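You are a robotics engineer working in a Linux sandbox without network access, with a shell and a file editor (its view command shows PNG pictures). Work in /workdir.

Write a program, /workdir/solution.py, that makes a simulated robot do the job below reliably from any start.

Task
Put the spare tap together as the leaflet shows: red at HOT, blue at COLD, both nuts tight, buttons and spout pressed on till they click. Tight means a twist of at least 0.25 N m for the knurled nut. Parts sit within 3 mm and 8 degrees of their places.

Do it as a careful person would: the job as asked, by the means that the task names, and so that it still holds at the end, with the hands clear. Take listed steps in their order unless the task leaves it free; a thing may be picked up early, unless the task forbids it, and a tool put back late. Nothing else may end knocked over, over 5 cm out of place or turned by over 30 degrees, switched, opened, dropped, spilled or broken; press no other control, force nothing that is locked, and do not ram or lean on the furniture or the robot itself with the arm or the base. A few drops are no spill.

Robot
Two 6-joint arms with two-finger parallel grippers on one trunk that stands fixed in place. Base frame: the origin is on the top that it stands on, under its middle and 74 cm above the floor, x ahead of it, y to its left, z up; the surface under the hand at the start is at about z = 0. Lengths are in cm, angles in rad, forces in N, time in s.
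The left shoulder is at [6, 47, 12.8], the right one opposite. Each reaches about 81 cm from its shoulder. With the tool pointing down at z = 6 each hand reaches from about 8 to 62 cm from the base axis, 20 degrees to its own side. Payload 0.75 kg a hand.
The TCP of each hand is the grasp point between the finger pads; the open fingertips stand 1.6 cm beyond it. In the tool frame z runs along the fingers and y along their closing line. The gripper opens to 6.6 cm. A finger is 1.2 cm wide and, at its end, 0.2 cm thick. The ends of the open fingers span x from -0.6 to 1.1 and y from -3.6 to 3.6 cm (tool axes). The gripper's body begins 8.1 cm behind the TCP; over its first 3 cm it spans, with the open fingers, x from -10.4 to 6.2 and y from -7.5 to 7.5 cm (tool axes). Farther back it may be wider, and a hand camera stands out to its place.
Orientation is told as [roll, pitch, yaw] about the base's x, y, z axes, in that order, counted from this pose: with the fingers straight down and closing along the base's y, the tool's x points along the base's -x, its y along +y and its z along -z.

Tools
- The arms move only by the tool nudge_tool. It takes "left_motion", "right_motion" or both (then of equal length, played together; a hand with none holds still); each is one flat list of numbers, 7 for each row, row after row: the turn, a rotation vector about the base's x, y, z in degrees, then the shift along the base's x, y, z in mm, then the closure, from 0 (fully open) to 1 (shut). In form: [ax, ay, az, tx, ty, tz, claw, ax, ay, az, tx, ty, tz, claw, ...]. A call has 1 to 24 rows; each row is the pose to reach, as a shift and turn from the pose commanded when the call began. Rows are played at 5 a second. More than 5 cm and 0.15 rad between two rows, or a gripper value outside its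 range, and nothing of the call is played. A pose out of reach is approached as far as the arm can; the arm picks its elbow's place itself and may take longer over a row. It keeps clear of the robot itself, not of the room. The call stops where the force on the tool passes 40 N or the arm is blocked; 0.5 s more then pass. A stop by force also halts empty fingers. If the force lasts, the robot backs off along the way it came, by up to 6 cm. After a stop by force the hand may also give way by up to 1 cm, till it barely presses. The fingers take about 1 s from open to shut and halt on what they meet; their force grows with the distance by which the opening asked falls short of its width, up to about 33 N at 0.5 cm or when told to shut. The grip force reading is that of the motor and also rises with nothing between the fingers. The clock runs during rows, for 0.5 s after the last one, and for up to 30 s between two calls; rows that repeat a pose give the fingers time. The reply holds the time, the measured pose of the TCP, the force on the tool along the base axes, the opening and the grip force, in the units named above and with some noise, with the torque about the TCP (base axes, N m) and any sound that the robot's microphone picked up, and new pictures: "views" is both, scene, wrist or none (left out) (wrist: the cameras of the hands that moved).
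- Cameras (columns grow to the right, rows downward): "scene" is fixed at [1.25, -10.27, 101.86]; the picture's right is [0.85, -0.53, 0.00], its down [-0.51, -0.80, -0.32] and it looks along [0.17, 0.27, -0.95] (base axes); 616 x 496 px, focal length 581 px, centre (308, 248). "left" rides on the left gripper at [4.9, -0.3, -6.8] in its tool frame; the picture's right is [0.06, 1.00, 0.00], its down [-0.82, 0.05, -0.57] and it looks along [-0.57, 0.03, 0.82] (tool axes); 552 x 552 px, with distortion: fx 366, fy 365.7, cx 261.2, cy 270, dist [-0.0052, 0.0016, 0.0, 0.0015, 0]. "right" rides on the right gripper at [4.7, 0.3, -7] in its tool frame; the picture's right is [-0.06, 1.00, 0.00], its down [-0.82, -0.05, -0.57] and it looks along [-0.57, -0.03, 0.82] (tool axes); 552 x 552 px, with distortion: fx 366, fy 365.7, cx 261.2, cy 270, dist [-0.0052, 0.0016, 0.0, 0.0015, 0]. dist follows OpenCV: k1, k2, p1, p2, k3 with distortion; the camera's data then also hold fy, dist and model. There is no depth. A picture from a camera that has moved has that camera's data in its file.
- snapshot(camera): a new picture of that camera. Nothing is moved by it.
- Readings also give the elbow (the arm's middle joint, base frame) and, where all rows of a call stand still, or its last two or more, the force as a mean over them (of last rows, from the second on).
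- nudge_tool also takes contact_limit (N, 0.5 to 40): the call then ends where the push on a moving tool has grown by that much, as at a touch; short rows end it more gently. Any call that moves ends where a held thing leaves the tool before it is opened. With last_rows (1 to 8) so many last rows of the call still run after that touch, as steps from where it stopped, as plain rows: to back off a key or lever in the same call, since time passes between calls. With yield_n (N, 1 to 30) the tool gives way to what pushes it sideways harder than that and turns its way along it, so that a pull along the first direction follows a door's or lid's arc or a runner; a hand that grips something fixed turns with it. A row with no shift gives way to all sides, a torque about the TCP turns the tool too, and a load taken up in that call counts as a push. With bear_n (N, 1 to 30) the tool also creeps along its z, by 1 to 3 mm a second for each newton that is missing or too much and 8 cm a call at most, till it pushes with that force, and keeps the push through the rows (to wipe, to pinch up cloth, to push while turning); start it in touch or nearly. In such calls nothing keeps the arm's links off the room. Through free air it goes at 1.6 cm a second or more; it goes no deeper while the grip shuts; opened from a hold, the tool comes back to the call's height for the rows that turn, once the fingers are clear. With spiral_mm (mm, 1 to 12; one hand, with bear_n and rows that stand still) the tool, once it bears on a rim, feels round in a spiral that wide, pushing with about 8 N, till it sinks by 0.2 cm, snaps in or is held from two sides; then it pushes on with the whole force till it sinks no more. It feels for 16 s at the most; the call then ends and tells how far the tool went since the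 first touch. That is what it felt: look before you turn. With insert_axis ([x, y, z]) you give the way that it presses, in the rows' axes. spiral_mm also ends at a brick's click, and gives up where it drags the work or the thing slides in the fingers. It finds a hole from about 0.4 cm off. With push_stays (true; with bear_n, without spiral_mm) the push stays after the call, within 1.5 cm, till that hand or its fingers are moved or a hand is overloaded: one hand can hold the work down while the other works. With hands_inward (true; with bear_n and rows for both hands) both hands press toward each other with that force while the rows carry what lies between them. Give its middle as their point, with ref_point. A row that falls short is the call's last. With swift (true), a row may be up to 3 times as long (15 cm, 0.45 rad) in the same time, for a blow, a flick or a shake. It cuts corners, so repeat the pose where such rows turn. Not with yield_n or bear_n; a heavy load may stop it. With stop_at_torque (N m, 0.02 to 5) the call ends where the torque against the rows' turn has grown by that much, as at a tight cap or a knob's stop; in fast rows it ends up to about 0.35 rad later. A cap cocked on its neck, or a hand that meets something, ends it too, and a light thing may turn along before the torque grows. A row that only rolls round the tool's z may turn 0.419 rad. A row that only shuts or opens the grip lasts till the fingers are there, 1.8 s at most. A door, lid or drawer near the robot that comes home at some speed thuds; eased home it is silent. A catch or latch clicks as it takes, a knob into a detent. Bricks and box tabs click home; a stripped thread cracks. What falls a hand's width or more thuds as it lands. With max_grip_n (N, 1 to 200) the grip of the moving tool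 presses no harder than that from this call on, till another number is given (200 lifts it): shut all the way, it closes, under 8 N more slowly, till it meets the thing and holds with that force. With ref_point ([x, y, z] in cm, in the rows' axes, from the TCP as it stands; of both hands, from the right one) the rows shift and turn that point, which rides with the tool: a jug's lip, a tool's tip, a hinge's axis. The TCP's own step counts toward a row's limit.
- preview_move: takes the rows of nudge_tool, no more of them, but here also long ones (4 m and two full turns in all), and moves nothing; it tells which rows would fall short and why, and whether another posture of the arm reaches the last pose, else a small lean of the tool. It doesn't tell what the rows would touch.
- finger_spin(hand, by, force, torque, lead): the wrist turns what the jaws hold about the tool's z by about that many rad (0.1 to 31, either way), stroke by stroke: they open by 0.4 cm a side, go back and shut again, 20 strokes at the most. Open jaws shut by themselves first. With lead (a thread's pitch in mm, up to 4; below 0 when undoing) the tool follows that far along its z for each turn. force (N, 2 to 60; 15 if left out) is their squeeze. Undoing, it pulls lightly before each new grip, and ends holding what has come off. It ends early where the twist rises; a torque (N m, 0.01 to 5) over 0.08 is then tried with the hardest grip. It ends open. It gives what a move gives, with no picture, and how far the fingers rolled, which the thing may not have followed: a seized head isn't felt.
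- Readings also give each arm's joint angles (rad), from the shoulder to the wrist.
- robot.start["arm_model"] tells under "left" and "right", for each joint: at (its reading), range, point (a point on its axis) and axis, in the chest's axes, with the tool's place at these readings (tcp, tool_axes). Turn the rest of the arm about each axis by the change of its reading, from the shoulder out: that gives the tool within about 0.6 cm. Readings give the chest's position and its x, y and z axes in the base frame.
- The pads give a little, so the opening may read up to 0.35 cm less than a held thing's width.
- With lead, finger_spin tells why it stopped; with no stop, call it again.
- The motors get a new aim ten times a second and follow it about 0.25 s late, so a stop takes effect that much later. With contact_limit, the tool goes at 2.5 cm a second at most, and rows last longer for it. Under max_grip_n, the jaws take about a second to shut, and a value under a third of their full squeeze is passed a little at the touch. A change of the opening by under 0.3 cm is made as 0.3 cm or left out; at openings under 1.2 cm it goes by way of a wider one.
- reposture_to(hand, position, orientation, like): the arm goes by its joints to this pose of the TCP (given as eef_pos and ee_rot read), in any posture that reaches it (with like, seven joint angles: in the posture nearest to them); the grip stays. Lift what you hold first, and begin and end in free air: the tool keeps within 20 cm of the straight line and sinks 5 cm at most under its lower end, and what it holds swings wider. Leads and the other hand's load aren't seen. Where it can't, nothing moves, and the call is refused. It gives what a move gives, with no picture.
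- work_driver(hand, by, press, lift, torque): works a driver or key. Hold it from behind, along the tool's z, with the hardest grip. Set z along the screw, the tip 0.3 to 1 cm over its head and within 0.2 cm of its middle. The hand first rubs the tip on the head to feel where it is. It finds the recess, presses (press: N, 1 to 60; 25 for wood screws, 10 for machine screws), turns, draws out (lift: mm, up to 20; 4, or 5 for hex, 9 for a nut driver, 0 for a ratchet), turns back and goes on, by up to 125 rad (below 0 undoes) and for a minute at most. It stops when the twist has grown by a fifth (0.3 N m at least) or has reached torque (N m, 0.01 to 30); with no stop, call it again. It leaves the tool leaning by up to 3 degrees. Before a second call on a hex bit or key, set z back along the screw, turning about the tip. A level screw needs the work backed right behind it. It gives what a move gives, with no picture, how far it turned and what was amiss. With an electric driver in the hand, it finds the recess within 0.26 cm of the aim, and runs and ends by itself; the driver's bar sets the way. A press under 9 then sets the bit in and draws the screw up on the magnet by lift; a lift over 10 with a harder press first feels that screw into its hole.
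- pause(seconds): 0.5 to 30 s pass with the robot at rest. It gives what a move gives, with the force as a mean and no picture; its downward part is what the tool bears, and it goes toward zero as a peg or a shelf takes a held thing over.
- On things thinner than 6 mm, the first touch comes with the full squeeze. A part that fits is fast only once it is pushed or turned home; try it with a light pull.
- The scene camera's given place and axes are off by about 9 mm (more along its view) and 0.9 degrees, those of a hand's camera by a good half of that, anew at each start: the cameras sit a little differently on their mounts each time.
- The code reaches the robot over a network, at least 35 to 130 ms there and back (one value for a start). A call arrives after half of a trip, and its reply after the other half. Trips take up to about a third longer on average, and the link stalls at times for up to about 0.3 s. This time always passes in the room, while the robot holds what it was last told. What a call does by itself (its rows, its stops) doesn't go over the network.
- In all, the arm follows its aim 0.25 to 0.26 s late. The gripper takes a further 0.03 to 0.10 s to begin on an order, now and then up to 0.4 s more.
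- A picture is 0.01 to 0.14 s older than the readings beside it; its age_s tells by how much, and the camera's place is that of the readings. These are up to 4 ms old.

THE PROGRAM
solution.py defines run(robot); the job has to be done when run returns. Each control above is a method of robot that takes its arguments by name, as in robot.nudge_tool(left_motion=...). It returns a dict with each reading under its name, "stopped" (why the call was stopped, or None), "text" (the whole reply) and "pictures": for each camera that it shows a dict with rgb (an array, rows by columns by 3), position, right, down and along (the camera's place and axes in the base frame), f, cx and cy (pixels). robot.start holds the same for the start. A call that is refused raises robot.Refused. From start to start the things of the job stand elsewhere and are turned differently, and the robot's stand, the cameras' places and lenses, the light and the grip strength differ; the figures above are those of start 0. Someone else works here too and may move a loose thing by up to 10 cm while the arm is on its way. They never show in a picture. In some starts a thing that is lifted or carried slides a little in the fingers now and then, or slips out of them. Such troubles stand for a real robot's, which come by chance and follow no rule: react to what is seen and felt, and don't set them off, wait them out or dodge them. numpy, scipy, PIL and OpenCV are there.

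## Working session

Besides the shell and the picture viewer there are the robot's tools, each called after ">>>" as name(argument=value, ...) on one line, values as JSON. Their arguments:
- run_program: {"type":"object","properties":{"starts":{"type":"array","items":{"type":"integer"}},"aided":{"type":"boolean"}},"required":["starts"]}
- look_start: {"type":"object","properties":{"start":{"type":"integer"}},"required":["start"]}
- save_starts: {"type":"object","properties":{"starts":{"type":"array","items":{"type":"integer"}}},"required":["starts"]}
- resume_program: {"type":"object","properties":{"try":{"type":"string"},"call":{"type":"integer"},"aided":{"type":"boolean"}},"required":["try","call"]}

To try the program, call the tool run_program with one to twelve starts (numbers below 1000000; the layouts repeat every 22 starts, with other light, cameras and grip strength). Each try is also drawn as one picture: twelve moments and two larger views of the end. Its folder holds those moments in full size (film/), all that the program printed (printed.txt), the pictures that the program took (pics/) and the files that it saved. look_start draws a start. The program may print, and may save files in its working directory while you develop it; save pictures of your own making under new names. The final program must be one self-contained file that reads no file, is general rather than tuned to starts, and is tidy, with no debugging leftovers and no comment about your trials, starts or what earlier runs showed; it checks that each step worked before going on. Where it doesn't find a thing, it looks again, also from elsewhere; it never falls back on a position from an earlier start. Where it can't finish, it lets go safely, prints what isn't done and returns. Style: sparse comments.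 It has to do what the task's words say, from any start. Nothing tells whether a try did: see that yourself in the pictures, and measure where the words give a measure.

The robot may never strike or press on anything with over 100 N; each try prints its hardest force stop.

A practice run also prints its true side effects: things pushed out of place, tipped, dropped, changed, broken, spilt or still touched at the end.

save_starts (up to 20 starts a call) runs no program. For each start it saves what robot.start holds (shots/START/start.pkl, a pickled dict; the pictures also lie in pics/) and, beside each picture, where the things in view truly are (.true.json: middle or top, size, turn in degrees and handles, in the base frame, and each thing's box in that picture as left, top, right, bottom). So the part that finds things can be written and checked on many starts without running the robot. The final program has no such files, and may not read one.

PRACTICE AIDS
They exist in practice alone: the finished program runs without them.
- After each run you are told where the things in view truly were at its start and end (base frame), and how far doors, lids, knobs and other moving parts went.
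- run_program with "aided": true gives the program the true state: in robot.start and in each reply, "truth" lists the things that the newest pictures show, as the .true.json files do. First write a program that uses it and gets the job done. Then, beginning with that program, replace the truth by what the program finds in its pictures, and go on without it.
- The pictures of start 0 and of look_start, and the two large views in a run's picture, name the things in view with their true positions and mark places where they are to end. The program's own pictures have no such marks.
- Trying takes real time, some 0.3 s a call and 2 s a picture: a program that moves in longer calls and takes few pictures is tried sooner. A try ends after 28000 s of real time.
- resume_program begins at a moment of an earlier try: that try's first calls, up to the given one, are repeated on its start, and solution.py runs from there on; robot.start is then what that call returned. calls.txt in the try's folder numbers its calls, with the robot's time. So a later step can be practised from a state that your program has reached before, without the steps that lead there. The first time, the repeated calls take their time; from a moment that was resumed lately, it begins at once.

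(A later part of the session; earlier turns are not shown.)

```bash
cd /workdir; cat dev/src/i_job.py
```

```text
# ---------------------------------------------------------------- handling

class Handler(Mover):
    """Takes parts up and puts them down."""

    def __init__(self, robot):
        super().__init__(robot)
        self.shunned = []

    def loose(self, *kinds):
        return [t for t in self.world.things if t.kind in kinds and t.parent is None]

    @staticmethod
    def slip(held, scale=1.0):
        """How a part may sit differently between the fingers than it is thought to."""
        A = adjoint(inv(held) @ pose(PINCH))
        return A @ spread([0.08 * scale, 0.03 * scale ** 0.5, 0.08 * scale], [0.7 * scale ** 0.5, 2.0 * scale, 0.7 * scale ** 0.5]) @ A.T

    def lose(self, thing):
        self.world.doubts.append(thing.middle())
        self.world.remove(thing)

    def still_there(self, thing, arm, O):
        """Look at a part that is about to be taken. Returns it, as it may have been found anew."""
        view = self.look(arm)
        for found in self.loose(thing.kind):
            unchecked = found is thing and found.kind is SPOUT and found.visible < 0.6 and found.bare < 0.2
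            if (found.seen_in is view or unchecked) and norm(found.middle() - apply(O, thing.model.centre)) < 0.7:
                poses = thing.kind.variants(found.pose())
                moved = [np.abs(apply(V, thing.model.corners) - apply(O, thing.model.corners)).max() for V in poses]
                if min(moved) < 0.9:
                    if np.argmin(moved):
                        found.attach(None, poses[np.argmin(moved)], found.play())
                    return found
        if thing in self.world.things and thing.seen_in is not view:
            self.shunned.append((arm, O @ arm.grip.T))
            self.lose(thing)
        raise Trouble("the " + thing.kind.name + " is not where it was")

    def pick(self, thing, arm, grip):
        O, arm.grip = thing.pose(), grip
        arm.claw = 1 - max(grip.opening, 4.5) / FULL_GAP
        away = next((d for d in (9, 7.5, 6) if arm.slack(backed(O @ grip.T, d)) > 0), 4.5)
        self.travel(arm, backed(O @ grip.T, away))
        thing = self.still_there(thing, arm, O)
        arm.claw = 1 - grip.opening / FULL_GAP
        near = apply(inv(grip.T), thing.model.corners)
        top = near[norm(near[:, :2], axis=1) < 4, 2].min()
        arm.glide(backed(thing.pose() @ grip.T, np.clip(2.2 - top, 2.0, 4.5)))
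        thing = self.still_there(thing, arm, O)
        T = thing.pose() @ grip.T
        if Planner(self, thing).strain(arm, T, grip) == np.inf:
            raise Trouble("there is no room to take the " + thing.kind.name)
        arm.settle(backed(T, np.clip(2.0 - top, 1.8, 4.3)), side=0.1, height=0.4, degrees=1.2, tries=5)
        arm.glide(backed(T, 0.35), 1.0)
        miss = arm.settle(T, side=0.06, height=0.08, degrees=1.0, tries=6)
        note("pick", thing.kind.name, arm.hand, untwist(inv(T) @ arm.pose()) * [10, 10, 10, 57, 57, 57], arm.force)  #D
        if miss > 0.3:
            self.shunned.append((arm, T))
            raise Trouble("the fingers did not get round the " + thing.kind.name)
        seen = inv(arm.pose()) @ thing.pose()
        arm.set_gap(0, rows=7)
        note("gap", arm.gap, arm.reply[arm.hand + "_finger_force"])  #D
        if abs(arm.gap - grip.width + 0.1) > 0.4:
            self.shunned.append((arm, T))
            raise Trouble("the " + thing.kind.name + " was not gripped")
        held = inv(grip.T)
        held[[0, 2], 3] = seen[[0, 2], 3]
        thing.attach(arm, arm.pose() @ held, self.slip(held))
        arm.held, arm.held_well = thing, True
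        self.lift(arm)
        if thing.kind is SPOUT:
            arm.held_well = self.look_holding(arm) and norm(apply(thing.local @ grip.T, PINCH) - PINCH) < 0.45

    def lift(self, arm):
        """Raise a part off the table, first drawing it out from under whatever hangs over it."""
        T, obstacles = arm.pose(), self.world.obstacles()
        cloud = apply(T, self.cloud(arm))
        wanted = min(clearance(cloud, obstacles), 0.5) - 0.15
        steps = [far * rot(EZ * rad(yaw))[:, 0] for far in (0, 1, 2, 3, 4.5) for yaw in range(0, 360 if far else 1, 30)]
        for step in steps:
            way = [*np.linspace(0, step, 4), *np.linspace(step, step + 4.5 * EZ, 7)]
            if arm.slack(shifted(T, step)) > -0.02 and all(clearance(cloud + d, obstacles) > wanted for d in way):
                if step.any():
                    note("drawn out", step)  #D
                    arm.glide(shifted(T, 1.15 * step + 0.2 * EZ), 0.7)
                break
        arm.glide(shifted(arm.pose(), 2.5 * EZ), 1.0)
        up = shifted(arm.pose(), 2 * EZ)
        arm.glide(up if arm.slack(up) > 0 else backed(arm.pose(), 2))

    def check_hold(self, arm):
        thing = arm.held
        if thing and arm.gap < 0.25:
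            arm.held = None
            self.lose(thing)
            raise Trouble("the " + thing.kind.name + " slipped out")

    def refind_held(self, arm, view):
        """Try the places to which a part may have slid or swung between the fingers."""
        thing, others, fits = arm.held, self.world.bodies(arm, [arm.held]), []
        for yaw, swing, dx, dz in itertools.product((0, 90) if thing.kind in CARTRIDGES else (0,), sorted(range(-84, 85, 12), key=abs),
                                                    (0, -0.6, 0.6), (0, 0.6, 1.2, -0.6)):
            local = pose(PINCH + (dx, 0, dz)) @ turn(EY, swing) @ pose(-PINCH) @ thing.local @ turn(EZ, yaw)
            found = fit(view, thing.model, inv(arm.mount) @ local, self.slip(local, 6), others, (18, 9, 4), lifted=True)
            fits.append((found.quality * found.amount * (1 - abs(swing) / 400), found))
        (merit, found), (plain, unmoved) = max(fits, key=lambda f: f[0]), fits[0]
        note("refind", "best %.0f q %.2f plain %.0f q %.2f" % (merit, found.quality, plain, unmoved.quality))  #D
        if found.quality > 0.55 and found.amount > 12 and merit > 1.2 * plain:
            thing.attach(arm, arm.camera() @ found.T, self.slip(arm.mount @ found.T, 2))
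            self.world.track(view, arm, thing)
        elif unmoved.quality > 0.35 and plain > 0.8 * merit and distance(arm.mount @ unmoved.T, thing.local) < 0.4:
            thing.seen_in = view

    def look_holding(self, arm):
        """Update where the held part sits between the fingers. False if it cannot be made out."""
        self.check_hold(arm)
        thing = arm.held
        self.world.kalman.loosen(thing.slot, self.slip(thing.local, 0.45))
        view = self.look(arm, False)
        self.check_hold(arm)
        if thing.seen_in is not view or thing.quality < 0.65:
            self.refind_held(arm, view)
        note("held", thing.seen_in is view, untwist(pose(-PINCH) @ thing.local @ arm.grip.T @ pose(PINCH)) * [10, 10, 10, 57, 57, 57], arm.gap, "q %.2f" % thing.quality)  #D
        return thing.seen_in is view

    def tool_for(self, arm, O):
        return O @ inv(arm.held.local)

    def check_room(self, arm, O, rise=1.5):
        planner = Planner(self, arm.held)
        if planner.strain(arm, self.tool_for(arm, O), planner.as_held(arm), rise, 0.1) == np.inf:
            raise Trouble("the " + arm.held.kind.name + " has moved in the fingers")

    def release(self, arm, parent, O, cov):
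        arm.relax()
        thing, arm.held = arm.held, None
        thing.attach(parent, O, cov)
        arm.set_gap(arm.grip.opening)

    def withdraw(self, arm, by=4.5):
        arm.glide(backed(arm.pose(), 1.5), 1.0)
        for d in (by, by - 1.5, by - 3):
            if arm.slack(backed(arm.pose(), d)) > 0:
                return arm.glide(backed(arm.pose(), d))

    def set_down(self, arm, O):
        thing = arm.held
        rise = next((h for h in (4, 3, 2) if arm.slack(shifted(self.tool_for(arm, O), h * EZ)) > 0), 1.5)
        self.travel(arm, shifted(self.tool_for(arm, O), rise * EZ))
        seen = self.look_holding(arm)
        self.check_room(arm, O)
        if seen:
            arm.glide(shifted(self.tool_for(arm, O), 0.6 * EZ))
            arm.settle(shifted(self.tool_for(arm, O), 0.4 * EZ), side=0.3, degrees=1.0, tries=3)
        O = shifted(O, (thing.pose() - O)[:3, 3] * [1, 1, 0])
        arm.lower(self.tool_for(arm, O), 3, 0.3, 0.25)
        self.check_hold(arm)
        self.release(arm, None, O, spread([0.2, 0.2, 0.02], [0.3, 0.3, 3], O) + thing.play() * (thing.kind is SPOUT))
        self.withdraw(arm)
        self.look(arm)

    def recover(self):
        """Get the hands into free air after something went wrong."""
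        for arm in self.arms:
            with suppress(Trouble):
                self.check_hold(arm)
            if arm not in self.parked:
                with suppress(Trouble):
                    if arm.held is None and arm.claw > 0.9 and arm.gap > 0.3:
                        arm.set_gap(arm.gap + 1.0)
                    T, cloud, obstacles = arm.pose(), self.cloud(arm), self.world.obstacles()
                    ways = [shifted(T, d * EZ) if arm.held else backed(T, d) for d in np.arange(0, 12, 1.5)]
                    ways = ways[:1] + [W for W in ways[1:] if arm.slack(W) > min(arm.slack(T), 0) - 0.02]
                    best = np.argmax([round(3 * min(self.room(arm, arm.solve(W), cloud, obstacles), 2.3)) for W in ways])
                    if best:
                        arm.glide(ways[best], 1.0)

    def persist(self, attempts, action, *arguments):
        """Try something till it works. Raises the last trouble if it never does."""
        for left in reversed(range(attempts)):
            try:
                return action(*arguments)
            except Trouble as trouble:
                note("TROUBLE", trouble)  #D
                self.recover()
                if not left:
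                    raise

    def stand_clear(self, arm):
        if arm.held:
            self.set_down(arm, Planner(self, arm.held).carry(arm, None)[0])
        self.park(arm)


# --------------------------------------------------------------------- job

NUT_HOME, TIGHT = 5.0, 0.25
NUDGES = [(0, 0), (0, 0), (0.08, 0), (-0.08, 0), (0, 0.08), (0, -0.08)]


class Job(Handler):
    def __init__(self, robot):
        super().__init__(robot)
        self.placed = {}

    def home_of(self, kind, side):
        across = 90 if kind in CARTRIDGES else 0
        return self.deck.pose() @ standing(0, side * SEAT_SPACING, across, LEVEL[kind])

    def looming(self, goal):
        """Loose parts that stand higher than the deck close to a place on it."""
        def distance_to(thing):
            points = apply(thing.pose(), thing.model.skin) - goal[:3, 3] * [1, 1, 0]
            return norm(points[points[:, 2] > DECK_TOP + 2.5, :2], axis=1).min(initial=np.inf)
        return [t for t in self.loose(*LEVEL) if distance_to(t) < 7]

    def next_move(self, thing, goal):
        """The part to move next, this one or one that is in its way, and the plan for it."""
        beside = [t for t in self.loose(*LEVEL) if norm(t.middle() - thing.middle()) < t.model.radius + thing.model.radius + 3]
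        beside.sort(key=lambda t: norm(t.middle() - thing.middle()))
        for part in [t for t in self.looming(goal) if t is not thing] + [thing] + beside[1:]:
            plan = Planner(self, part, self.shunned).plan(goal if part is thing else self.home_of(part.kind, 0), part is not thing)
            if plan:
                return part, plan
        self.world.doubts.append(thing.middle())
        self.look_at(thing.middle(), yaw=self.random.uniform(-180, 180))
        raise Trouble("no grip was found for the " + thing.kind.name)

    def bring(self, kind, side):
        """Get a part into a hand that can put it in its place. Returns the arm and the part's pose at home."""
        for _ in range(7):
            goal = self.home_of(kind, side)
            arm = next((a for a in self.arms if a.held), None)
            if arm:
                end, last = Planner(self, arm.held).carry(arm, goal if arm.held.kind is kind and arm.held_well else None)
            else:
                if not self.search(lambda: self.loose(kind)):
                    raise Trouble("the " + kind.name + " was not found")
                thing = min(self.loose(kind), key=lambda t: norm(t.middle() - goal[:3, 3]))
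                thing, (arm, grip, end, last) = self.next_move(thing, goal)
                self.pick(thing, arm, grip)
                if not arm.held_well:
                    continue
            if last:
                return arm, inv(self.deck.pose()) @ end
            self.set_down(arm, end)
        raise Trouble("the " + kind.name + " could not be brought into reach")

    def insert(self, arm, home, side):
        thing = arm.held
        kind, rise = thing.kind, ENTRY[thing.kind] - LEVEL[thing.kind]

        def tool(height, nudge=(0, 0)):
            return self.tool_for(arm, self.deck.pose() @ home @ pose((*nudge, height)))

        def miss():
            return inv(self.deck.pose() @ home) @ thing.pose()

        def watch():
            arm.held_well = self.look_holding(arm)
            if not arm.held_well:
                raise Trouble("the " + kind.name + " cannot be made out between the fingers")
            self.check_room(arm, self.deck.pose() @ home, rise)

        aside = unit(tool(0)[:3, 0] * [1, 1, 0])
        options = [shifted(tool(rise + h), aside * d) for h, d in ((3, 4), (2, 3), (3, 0), (2, 0))]
        cloud, obstacles = self.cloud(arm), self.world.obstacles()
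        self.travel(arm, next((T for T in options if arm.slack(T) > 0 and self.room(arm, arm.solve(T), cloud, obstacles) > 1.5),
                              tool(rise + 1.2)))
        watch()
        arm.glide(tool(rise + 1.2))
        above, clicks = rise, arm.clicks
        for nudge in NUDGES:
            arm.glide(tool(above + 0.5, nudge), 1.0)
            watch()
            arm.settle(tool(above + 0.3, nudge), thing.local[:3, 3], side=0.035, height=0.15, degrees=0.6, tries=9)
            note("entry", kind.name, untwist(miss()) * [10, 10, 10, 57, 57, 57])  #D
            arm.lower(tool(0, nudge), 7 if kind is NUT else 10, 2.0)
            note("lowered", kind.name, untwist(miss()) * [10, 10, 10, 57, 57, 57], arm.force)  #D
            seen = self.look_holding(arm)
            beside, height = norm(miss()[:2, 3]), miss()[2, 3]
            if seen and -0.45 < height < SEATED.get(kind, 0.27) and beside < 0.4 and tilt(miss()) < 7:
                break
            above = np.clip(height + 0.2, 0.5, rise) if seen and beside < 0.4 and tilt(miss()) < 7 else rise
            arm.glide(shifted(arm.pose(), max(above + 0.3 - height, 0.3) * EZ), 1.0)
        else:
            arm.held_well = False
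            raise Trouble("the " + kind.name + " does not go on")
        thing.clicked = arm.clicks > clicks
        self.placed[kind, side] = thing
        self.release(arm, self.deck, self.deck.pose() @ home @ pose(height * EZ * (kind in SEATED)), spread([0.05, 0.05, 0.05], 1.0))
        self.withdraw(arm, 7)
        self.look(arm)
        note("placed", kind.name, thing.seen_in is self.last_view, untwist(inv(home) @ thing.local) * [10, 10, 10, 57, 57, 57])  #D

    def stance(self, thing, point, tip, leans, gap, cost):
        """The best arm and tool pose that bring a tip of the tool to a point from above."""
        planner, grip, options = Planner(self, thing), Grip((0, 0, 0), gap, 0, 0, 0, 0), []
        for arm, lean in itertools.product(self.arms, leans):
            axis = unit(np.cross(point - arm.chain.shoulder, EZ))
            for yaw in range(0, 360, 10):
                T = pose(point) @ turn(axis, lean) @ turn(EZ, yaw) @ pose(R=DOWN) @ pose(-np.array(tip))
                options.append((cost(arm, T) + 0.6 * lean + (arm in self.parked), arm, T))
        least, best = np.inf, None
        for price, arm, T in sorted(options, key=lambda o: o[0]):
            if price < least and price + planner.strain(arm, T, grip) < least:
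                least, best = price + planner.strain(arm, T, grip), (arm, T)
        if best is None:
            raise Trouble("the " + thing.kind.name + " is out of reach")
        return best

    def wring(self, arm):
        """Turn on in small steps till the twist is well over what makes a nut tight. Returns the twist borne."""
        twists = [0.0]
        while len(twists) < (20 if max(twists) > 0.14 else 6) and arm.aim[5] < arm.chain.high[5] - 0.04:
            arm.play([arm.aim + [0, 0, 0, 0, 0, 0.025]] * 2)
            twists.append(arm.twist)
            if min(twists[-2:]) > 1.6 * TIGHT:
                break
        note("twists", twists, arm.gap)  #D
        return max(map(min, zip(twists, twists[1:])), default=0.0)

    def stroke(self, arm):
        """Turn the gripped nut as far as the wrist goes. Returns the most twist that it bore, if it met a stop."""
        while arm.q[5] < arm.chain.high[5] - 0.3:
            by = min(arm.chain.high[5] - 0.15 - arm.q[5], 2.8)
            goal = arm.solve(shifted(arm.pose(), -0.03 * by * EZ))
            goal[[0, 3, 5]] = arm.q[[0, 3, 5]] + [0, 0, by]
            try:
                arm.follow([goal], stop_at_torque=0.17)
            except Trouble:
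                if "torque" not in str(arm.reply["stopped"]):
                    raise
            note("turned", "%.2f" % arm.q[5], arm.twist, (inv(self.deck.pose()) @ arm.pose())[:3, 3], arm.force, arm.gap)  #D
            if arm.reply["stopped"] or arm.twist > 0.17:
                borne = self.wring(arm)
                if borne > 0.17:
                    return borne
        return 0.0

    def tighten(self, nut, side):
        point, tip = apply(self.deck.pose(), (0, side * SEAT_SPACING, 5.95)), np.array([0.05, 0, PINCH[2]])
        arm, T = self.stance(nut, point, tip, (0, 1.5, 3, 4.5, 6, 8), 5.4, lambda a, T: 3 * abs(a.solve(T)[5] + 2.75))
        T = inv(self.deck.pose()) @ T
        arm.claw = 1 - 5.4 / FULL_GAP
        self.travel(arm, backed(self.deck.pose() @ T, 5.5))
        self.look(arm, False)
        arm.glide(backed(self.deck.pose() @ T, 0.4))
        firm = 0
        for count in range(9):
            goal = shifted(self.deck.pose() @ T, -0.1 * min(count, 3) * EZ)
            arm.settle(goal, tip, side=0.06, height=0.1, degrees=1.5, tries=9)
            arm.set_gap(0, rows=7)
            note("nut grip", arm.gap, (inv(self.deck.pose()) @ arm.pose())[:3, 3])  #D
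            if abs(arm.gap - 3.9) > 0.3:
                raise Trouble("the nut was not gripped")
            twist = self.stroke(arm)
            if twist:
                arm.play([arm.aim - [0, 0, 0, 0, 0, 0.02]])
            arm.set_gap(5.4)
            firm += (twist > 1.15 * TIGHT) + (twist > 1.4 * TIGHT)
            if firm > 1:
                break
            arm.follow([arm.solve(goal)])
        else:
            raise Trouble("the nut does not get tight")
        nut.attach(self.deck, self.deck.pose() @ standing(0, side * SEAT_SPACING, 0, NUT_HOME), spread(0.03, 0.3))
        self.withdraw(arm, 7)

    def press(self, thing):
        """Push a part home with the closed fingertips."""
        top, tip = thing.model.pieces[thing.kind is SPOUT][5][:, 2].max(), np.array([0.35, 0, 1.6])
        arm, T = self.stance(thing, apply(thing.pose(), top * EZ), tip, (0, 6, 12, 20, 30, 40), 0, lambda a, T: 0)
        T, clicks = inv(self.deck.pose()) @ T, arm.clicks
        arm.claw = 0.4
        self.travel(arm, shifted(self.deck.pose() @ T, 2.5 * EZ))
        self.look(arm, False)
        arm.set_gap(0, rows=6)
        arm.glide(shifted(self.deck.pose() @ T, 0.7 * EZ))
        arm.settle(shifted(self.deck.pose() @ T, 0.5 * EZ), tip, side=0.1, height=0.2, degrees=2, tries=3)
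        left = arm.lower(self.deck.pose() @ T, 30, 5.0, 0.3)
        note("pressed", thing.kind.name, "left %.2f" % left, arm.force, arm.clicks - clicks)  #D
        thing.clicked = arm.clicks > clicks
        arm.relax()
        arm.glide(shifted(arm.pose(), 2.5 * EZ), 1.0)
        if not thing.clicked:
            raise Trouble("the " + thing.kind.name + " did not click")

    def fit_part(self, kind, side):
        if (kind, side) not in self.placed:
            self.insert(*self.bring(kind, side), side)
        thing = self.placed[kind, side]
        if kind is NUT:
            self.tighten(thing, side)
        elif kind in (*BUTTONS, SPOUT) and not thing.clicked:
            self.press(thing)
        thing.fixed = True

    def survey(self):
        self.find_deck()
        self.search(lambda: all(len(self.world.find(kind)) >= kind.count for kind in ON_TABLE))


HOT, COLD, MIDDLE = 1, -1, 0
STEPS = [(RED_CARTRIDGE, HOT), (BLUE_CARTRIDGE, COLD), (NUT, HOT), (NUT, COLD), (COVER, HOT), (COVER, COLD),
         (HANDLE, HOT), (HANDLE, COLD), (RED_BUTTON, HOT), (BLUE_BUTTON, COLD), (FLANGE, MIDDLE), (SPOUT, MIDDLE)]


def run(robot):
    robot = Recorder(robot)  #D
    job, todo = Job(robot), list(STEPS)
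    resumed, first = restore(robot)  #D
    if resumed: job, todo = resumed, todo[first:]; job.survey = lambda: job.__dict__.pop("survey"); job.__dict__.setdefault("hot_on_left", 1)  #D
    try:
        job.persist(3, job.survey)
        while todo:
            checkpoint(job, 12 - len(todo))  #D
            if 12 - len(todo) >= int(open("/workdir/dev/N").read()): break  #D
            kind, end = todo[0]
            job.persist(8, job.fit_part, kind, end if job.hot_on_left >= 0 else -end)
            todo.pop(0)
    except Trouble as trouble:
        note("GAVE UP", trouble)  #D
        where = {HOT: " at HOT", COLD: " at COLD", MIDDLE: ""}
        print(f"Stopped because {trouble}. Not done:", ", ".join(kind.name + where[end] for kind, end in todo))
    for arm in sorted(job.arms, key=lambda a: a in job.parked):
        try:
            job.persist(3, job.stand_clear, arm)
        except Trouble as trouble:
            print(f"The {arm.hand} hand is not clear: {trouble}.")
    note("cpu", _time.process_time())  #D
```

```bash
cd /workdir; cat dev/src/h_plan.py dev/src/g_motion.py
```

```text
# ---------------------------------------------------------------- planning

# Height of each part's foot when it is home, and when it first meets what is already on the deck.
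LEVEL = {RED_CARTRIDGE: 4.5, BLUE_CARTRIDGE: 4.5, NUT: 5.5, COVER: 4.0, HANDLE: 7.73,
         RED_BUTTON: 10.0, BLUE_BUTTON: 10.0, FLANGE: 4.0, SPOUT: 5.3}
ENTRY = {RED_CARTRIDGE: 6.25, BLUE_CARTRIDGE: 6.25, NUT: 10.75, COVER: 10.75, HANDLE: 10.75,
         RED_BUTTON: 10.75, BLUE_BUTTON: 10.75, FLANGE: 7.7, SPOUT: 7.7}
SEATED = {RED_BUTTON: 0.5, BLUE_BUTTON: 0.5, SPOUT: 1.2}  # how high a push fit may stand before it is pressed


class Grip:
    """A pose of the tool in a part's frame. The fingers close along the part's y, turned by the yaw."""

    def __init__(self, point, width, yaw, lean, cost, spare=1.5):
        self.T = pose(point) @ turn(EZ, yaw) @ pose(R=DOWN) @ turn(EY, lean) @ pose(-PINCH)
        self.width, self.lean, self.cost = width, lean, cost
        self.opening = min(width + spare, FULL_GAP)


def grips_of(kind):
    leans = (0, -8, 8, -16, 16, -26, 26)
    if kind is SPOUT:
        grips = [Grip((-0.8, 0, 8.2), 4.04, yaw, lean, 0.03 * abs(lean)) for yaw in (0, 180) for lean in (*leans, -38, 38)]
        grips += [Grip((0, 0, 4.6), 4.04, yaw, lean, 0) for yaw in (90, 270) for lean in (-90, 90)]
        return grips + [Grip((0, 0, 9.6), 4.38, yaw, lean, 1 + (lean > 0), 0.7) for yaw in (90, 270) for lean in (-60, -52, 40, 52)]
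    height, width = {NUT: (0.8, 3.9), COVER: (1.9, 5.2), HANDLE: (1.3, 4.4), FLANGE: (0.72, 5.4),
                     RED_BUTTON: (0.78, 2.0), BLUE_BUTTON: (0.78, 2.0)}.get(kind, (4.0, 0.76))
    return [Grip((0, 0, height), width, yaw, lean, (lean / 14) ** 2 + (lean != 0))
            for yaw in range(0, 360, 90 if kind.symmetry else 30) for lean in leans]


GRIPS = {kind: grips_of(kind) for kind in LEVEL}


class Planner:
    """Chooses the arm and the grip for a part, and a stop on the table where no one grip serves at both ends."""

    def __init__(self, mover, thing, shunned=()):
        self.arms, self.thing, self.kind = mover.arms, thing, thing.kind
        self.obstacles, self.shunned = mover.world.obstacles([thing]), shunned
        self.known, self.clouds = {}, {}

    def strain(self, arm, T, grip, rise=0.0, leeway=0.0):
        """What it costs to have the tool at T and to get there; infinite where it cannot be done."""
        key = (arm, grip.opening, rise, *np.round(T[:3].ravel(), 2) + 0.0)
            self.known[key] = self._strain(arm, T, grip, rise, leeway)

    def _strain(self, arm, T, grip, rise, leeway):
        if T[2, 2] > -0.2:
            return np.inf
        way = [T, shifted(T, EZ * rise)] if rise else [T, backed(T, 2), backed(T, 4.5)]
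        slack = min(arm.slack(W) for W in (T, way[-1]))
        if slack < -0.35 * leeway:
            return np.inf
        if grip.opening not in self.clouds:
            self.clouds[grip.opening] = hand_points(grip.opening)[:-len(PALM)]
        room = np.inf
        for W in way:
            fingers, palm = apply(W, self.clouds[grip.opening]), apply(W, PALM)
            room = min(room, clearance(fingers, self.obstacles), clearance(palm, self.obstacles) - 0.7, palm[:, 2].min() - 0.7)
            if room < 0.12 - 3 * leeway or fingers[:, 2].min() < 0.1 - 3 * leeway:
                return np.inf
        shunned = sum(a is arm and distance(T, S) < 1.5 and angle(T, S) < 12 for a, S in self.shunned)
        return 3 * np.exp(-slack / 0.12) + 5 * np.exp(-room / 0.3) + 0.1 * abs(arm.solve(T)[5]) + 6 * shunned

    def holds(self, O, options):
        """Those (cost, arm, grip, ...) that also work with the part at O, the cheapest first."""
        costed = [(cost + self.strain(arm, O @ grip.T, grip), arm, grip, *rest) for cost, arm, grip, *rest in options]
        return sorted((o for o in costed if o[0] < np.inf), key=lambda o: o[0])

    def puts(self, goal, options):
        out, rise = [], ENTRY[self.kind] - LEVEL[self.kind] + 1.2
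        for cost, arm, grip in options:
            more, end = min(((self.strain(arm, G @ grip.T, grip, rise), G) for G in self.kind.variants(goal)), key=lambda o: o[0])
            if more < np.inf:
                out.append((cost + more, arm, grip, end))
        return out

    def spots(self, count=7):
        """Free places on the table, those in reach of both arms first."""
        size = self.kind.model.radius if self.kind is SPOUT else self.kind.size
        grid = np.array([(x, y, 0.8) for x in np.arange(9, 48, 1.5) for y in np.arange(-36, 37, 1.5)])
        room = np.min([model.clearance(apply(into, grid), 14) for model, into, _ in self.obstacles], 0) - size
        reach = np.max([norm((grid - arm.chain.shoulder)[:, :2], axis=1) for arm in self.arms], 0)
        merit = np.where(room > 1.5, np.minimum(room, 4.5) - 0.4 * np.maximum(reach - 51, 0), -np.inf)
        chosen = []
        while len(chosen) < count and merit.max() > -np.inf:
            chosen.append(grid[merit.argmax()] * [1, 1, 0])
            merit[norm(grid - chosen[-1], axis=1) < size + 2] = -np.inf
        return chosen

    def stops(self):
        kind = self.kind
        lying = [kind.resting(R) for R in SIDES] if kind is SPOUT else [kind.resting(np.eye(4))]
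        for rank, spot in enumerate(self.spots()):
            for rest, yaw in itertools.product(lying, range(0, 90 if kind in CARTRIDGES else kind.symmetry or 1, 15)):
                yield rank, pose(spot) @ turn(EZ, yaw) @ rest

    def plan(self, goal, aside=False):
        """The next move as (arm, grip, the part's pose at its end, whether that is the goal), or None."""
        every = [(grip.cost, arm, grip) for arm in self.arms for grip in GRIPS[self.kind]]
        picks = self.holds(self.thing.pose(), every)
        puts = self.puts(goal, every)
        best = min(((cost, (arm, grip, end, True)) for cost, arm, grip, end in self.puts(goal, [] if aside else picks)),
                   key=lambda o: o[0], default=(np.inf, None))
        for rank, stop in self.stops() if picks and (puts or aside) else ():
            detour = 5 + 0.3 * rank
            if detour + picks[0][0] + min((p[0] for p in puts), default=0) >= best[0]:
                break
            onward = min([o[0] for o in self.holds(stop, puts)] + [12 if aside else np.inf])
            for S in self.kind.variants(stop) if onward < np.inf else ():
                for cost, arm, grip in self.holds(S, picks)[:1]:
                    best = min(best, (detour + cost + onward, (arm, grip, S, False)), key=lambda o: o[0])
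        note("plan", self.kind.name, self.thing.middle(), len(picks), len(puts), "cost %.1f" % best[0], best[1] and (best[1][0].hand, best[1][1].lean, best[1][2][:3, 3], best[1][3]))  #D
        return best[1]

    def as_held(self, arm):
        grip = copy.copy(arm.grip)
        grip.T = inv(self.thing.local)
        return grip

    def carry(self, arm, goal):
        """Where to take a part that is already held, as (its pose there, whether that is the goal)."""
        grip = self.as_held(arm)
        for _, _, _, end in self.puts(goal, [(0, arm, grip)]) if goal is not None else ():
            return end, True
        stops = [(rank, S) for rank, stop in self.stops() for S in self.kind.variants(stop)]
        for lean in (0, 15, -15, 30, -30, 45, -45, 70, -70):  # a part that has swung far is left to drop flat
            options = [(rank, pose(S[:3, 3] * [1, 1, 0]) @ self.kind.resting(pose(R=S[:3, :3]) @ turn(grip.T[:3, 1], lean)) if lean else S)
                       for rank, S in stops]
            cost, end = min(((rank + self.strain(arm, S @ grip.T, grip), S) for rank, S in options),
                            key=lambda o: o[0], default=(np.inf, None))
            if cost < np.inf:
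                return end, False
        raise Trouble("there is no place to put the " + self.kind.name)


# ------------------------------------------------------------------ motion

def gaze(point, away, yaw, pitch):
    """Tool pose from which the hand's camera sees a point clear of the fingers."""
    R = rot(EZ * rad(yaw)) @ rot(-EY * rad(pitch)) @ DOWN
    return pose(point - R @ (np.array([4.8, 0, -6.9]) + away * np.array([-0.25, 0, 0.97])), R)


def backed(T, by):
    return T @ pose((0, 0, -by))


class Mover:
    """Moves the arms among the things, one at a time, and looks around."""

    def __init__(self, robot):
        kalman = Filter()
        self.robot, self.world = robot, World(kalman)
        self.arms = [Arm(robot, hand, kalman) for hand in ("left", "right")]
        self.parked = set()
        self.random = np.random.default_rng(0)
        self.deck = self.last_view = None
        self.hot_on_left = 0.0

    def cloud(self, arm):
        points = hand_points(arm.gap)
        return points if arm.held is None else np.vstack([points, apply(arm.held.local, arm.held.model.skin)])

    def room(self, arm, q, cloud, obstacles):
        T, joints, _ = arm.chain.frames(q)
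        forearm = np.linspace(joints[2], joints[3], 6)[3:] - 4 * EZ
        points = np.vstack([apply(arm.pose(q), cloud), forearm])
        return min(points[:, 2].min(), clearance(points, obstacles), arm.own_room(T))

    def stations(self, arm, ends):
        """Joint angles that a route may pass through: above its ends, and anywhere high over the table."""
        chain, poses = arm.chain, []
        for T in ends:
            inward = unit((chain.shoulder - T[:3, 3]) * [1, 1, 0])
            poses += [shifted(T, rise * EZ + back * inward) for rise in (3, 6, 10, 15, 22) for back in (0, 8)]
        for _ in range(30):
            T = blend(*ends, self.random.uniform())
            poses.append(shifted(T, self.random.uniform((-10, -15, 0), (25, 15, 25))))
        return [arm.home] + [arm.solve(T) for T in poses if arm.slack(T) > 0]

    def route(self, arm, goal):
        """Joint waypoints of the shortest way found to a goal that keeps clear of everything."""
        cloud, obstacles = self.cloud(arm), self.world.obstacles()
        ends = [(arm.pose(q), self.room(arm, q, cloud, obstacles)) for q in (arm.q, goal)]
        nodes = np.array([arm.q, goal, *self.stations(arm, [T for T, _ in ends])])

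        def clear(a, b, leeway):
            for q in self.random.permutation(arm.steps(a, b, 1.8)):
                wanted = min([2.2] + [room - 0.25 + 0.3 * distance(arm.pose(q), T) for T, room in ends])
                if self.room(arm, q, cloud, obstacles) < wanted - leeway:
                    return False
            return True

        for leeway in (0, 0.9):
            length, checked = norm((nodes[:, None] - nodes) * [45, 45, 30, 10, 12, 8], axis=2) + 4, set()
            for _ in range(400):
                total, onward = dijkstra(length, indices=1, return_predecessors=True)
                if total[0] == np.inf:
                    break
                path = [0]
                while path[-1] != 1:
                    path.append(onward[path[-1]])
                for a, b in set(zip(path, path[1:])) - checked:
                    if not clear(nodes[a], nodes[b], leeway):
                        length[a, b] = length[b, a] = 0
                        break
                    checked.add((a, b))
                else:
                    note(arm.hand, "route", path, "leeway", leeway, _, ends[1][0][:3, 3], level=1 if leeway else 2)  #D
                    return list(nodes[path[1:]])
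        raise Trouble("no clear way was found")

    def go(self, arm, goal):
        if not arm.synced and self.room(arm, arm.q, self.cloud(arm), self.world.obstacles()) > 2.0:
            arm.sync()
        arm.follow(self.route(arm, goal), 3.0 if arm.held else 4.2)
        if not arm.synced and self.room(arm, arm.q, self.cloud(arm), self.world.obstacles()) > 2.0:
            arm.sync()

    def park(self, arm):
        if arm not in self.parked:
            self.go(arm, arm.home)
            self.parked.add(arm)

    def travel(self, arm, T):
        self.park(self.other(arm))
        self.parked.discard(arm)
        self.go(arm, arm.solve(T))

    def other(self, arm):
        return self.arms[arm is self.arms[0]]

    def look(self, arm, discover=True):
        self.last_view = self.world.look(arm, discover)
        return self.last_view

    def can_stand(self, arm, T, obstacles):
        return arm.slack(T) > 0.03 and self.room(arm, arm.solve(T), OPEN_HAND, obstacles) > 2.5

    def look_at(self, point, away=24, arm=None, yaw=None, pitch=0, discover=True):
        """Take a picture of a place, from as near to the wished side as can be reached."""
        point, obstacles, options = np.asarray(point, float), self.world.obstacles(), []
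        for a in [arm] if arm else self.arms:
            reach = (point - a.chain.shoulder)[:2]
            wished = np.degrees(np.arctan2(reach[1], reach[0])) if yaw is None else yaw
            for dy, dp, dd in itertools.product(range(-150, 181, 30), (0, 12, -12, 24, 36), (0, 7)):
                cost = norm(reach) + 10 * (a in self.parked) + 0.15 * abs(dy) + 0.6 * abs(dp) + dd
                options.append((cost, a, (point, away + dd, wished + dy, pitch + dp)))
        for _, a, where in sorted(options, key=lambda o: o[0]):
            T = gaze(*where)
            eye = apply(T, (4.8, 0, -6.9))
            sight = np.linspace(eye, point + 3 * unit(eye - point), 20)
            if self.can_stand(a, T, obstacles) and clearance(sight, [o for o in obstacles if o[0].radius > 12]) > 0.8:
                if a.held is None and a.claw > 0:
                    a.set_gap(FULL_GAP)
                self.travel(a, T)
                return self.look(a, discover)
        return None

    def read_labels(self, arm, view):
        """Gather evidence on which end of the deck bears the red HOT label and which the blue COLD one."""
        T = inv(arm.camera()) @ self.deck.pose()
        for side in (1, -1) if inv(T)[0, 3] < -8 else ():
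            uv = view.project(apply(T, block((-4.5, -1.5, 2.7), (-4.5, 1.5, 3.6), 0.3) + side * SEAT_SPACING * EY))
            clear = view.inside(uv) & (view.sample(view.blocked, uv) < 0.01)
            self.hot_on_left += side * np.mean(clear * view.sample(view.looks[RED] - view.looks[BLUE], uv))

    def find_deck(self):
        """Find the deck and the leaflet, and let each arm learn its errors from a few sights of the deck."""
        world = self.world
        for arm in self.arms:
            side = arm.chain.side
            for x, y, yaw in [(35, 3, 0), (38, 8, -25), (32, -5, -50), (42, 0, -10), (27, 5, -20)]:
                if self.deck is None:
                    view = self.look_at((x, y * side, 4), 40, arm, yaw * side, 10, False)
                    if view:
                        world.discover_fixture(view, arm, DECK, range(26, 48, 6), range(-12, 13, 6))
                        self.deck = next(iter(world.find(DECK)), None)
            if self.deck is None:
                continue
            for y, yaw, pitch in [(0, -10, 25), (12, -20, 25), (-8, -35, 30), (18, 0, 25)]:
                if not world.find(LEAFLET):
                    x = self.deck.pose()[0, 3]
                    view = self.look_at((x + 12, y * side, 0), 46, arm, yaw * side, pitch, False)
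                    if view:
                        world.discover_fixture(view, arm, LEAFLET, x + np.arange(18, 34, 5), range(-24, 29, 7))
            for y, away, yaw, pitch in [(2, 34, 0, 10), (5, 27, -90, 0), (7, 25, 40, -5), (0, 25, -45, 20)]:
                view = self.look_at(apply(self.deck.pose(), (0, y * side, DECK_TOP)), away, arm, yaw * side, pitch, False)
                if view:
                    self.read_labels(arm, view)
        note("labels %.2f" % self.hot_on_left)  #D
        if self.deck is None:
            raise Trouble("the deck was not found")

    def sweep_poses(self):
        poses, obstacles = [], self.world.obstacles()
        for arm in self.arms:
            for x, y, yaw, pitch in itertools.product(range(4, 64, 11), (-4, 10, 25, 40), (0, -90, 90, 180), (-10, 12)):
                T = gaze(np.array([x, y * arm.chain.side, 0.0]) + self.random.uniform(-3, 3, 3), 36, yaw, pitch)
                if self.can_stand(arm, T, obstacles):
                    poses.append((arm, T, self.world.in_sight(self.last_view, T @ arm.mount)))
        return poses

    def search(self, found, pictures=30):
        """Look over the table until found() holds: first where something is unclear, then where nothing was seen."""
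        world, poses, visited = self.world, None, []
        for _ in range(pictures):
            if found():
                return True
            doubts = [p for p in world.doubts if sum(norm((p - v)[:2]) < 4 for v in visited) < 1 + (not world.unseen.any())]
            known = [t.middle() for t in world.things if t.kind in ON_TABLE and t.nearest < 30]
            world.doubts = doubts = [p for p in doubts if all(norm((p - k)[:2]) > 2.5 for k in known)]
            try:
                if doubts and (len(visited) < 2 or world.unseen.mean() < 0.3):
                    visited.append(doubts[-1])
                    self.look_at(doubts[-1] * [1, 1, 0], 30, yaw=self.random.uniform(-180, 180) if len(visited) > 4 else None)
                    continue
                poses = poses or self.sweep_poses()
                arm, T, sight = max(poses, key=lambda p: (p[2] & world.unseen).sum() * (0.6 if p[0] in self.parked else 1))
                if not (sight & world.unseen).any():
                    world.unseen[:], poses = True, None
                    continue
                world.unseen &= ~sight
                self.travel(arm, T)
                self.look(arm)
            except Trouble as trouble:
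                note("search trouble", trouble)  #D
        return found()
```

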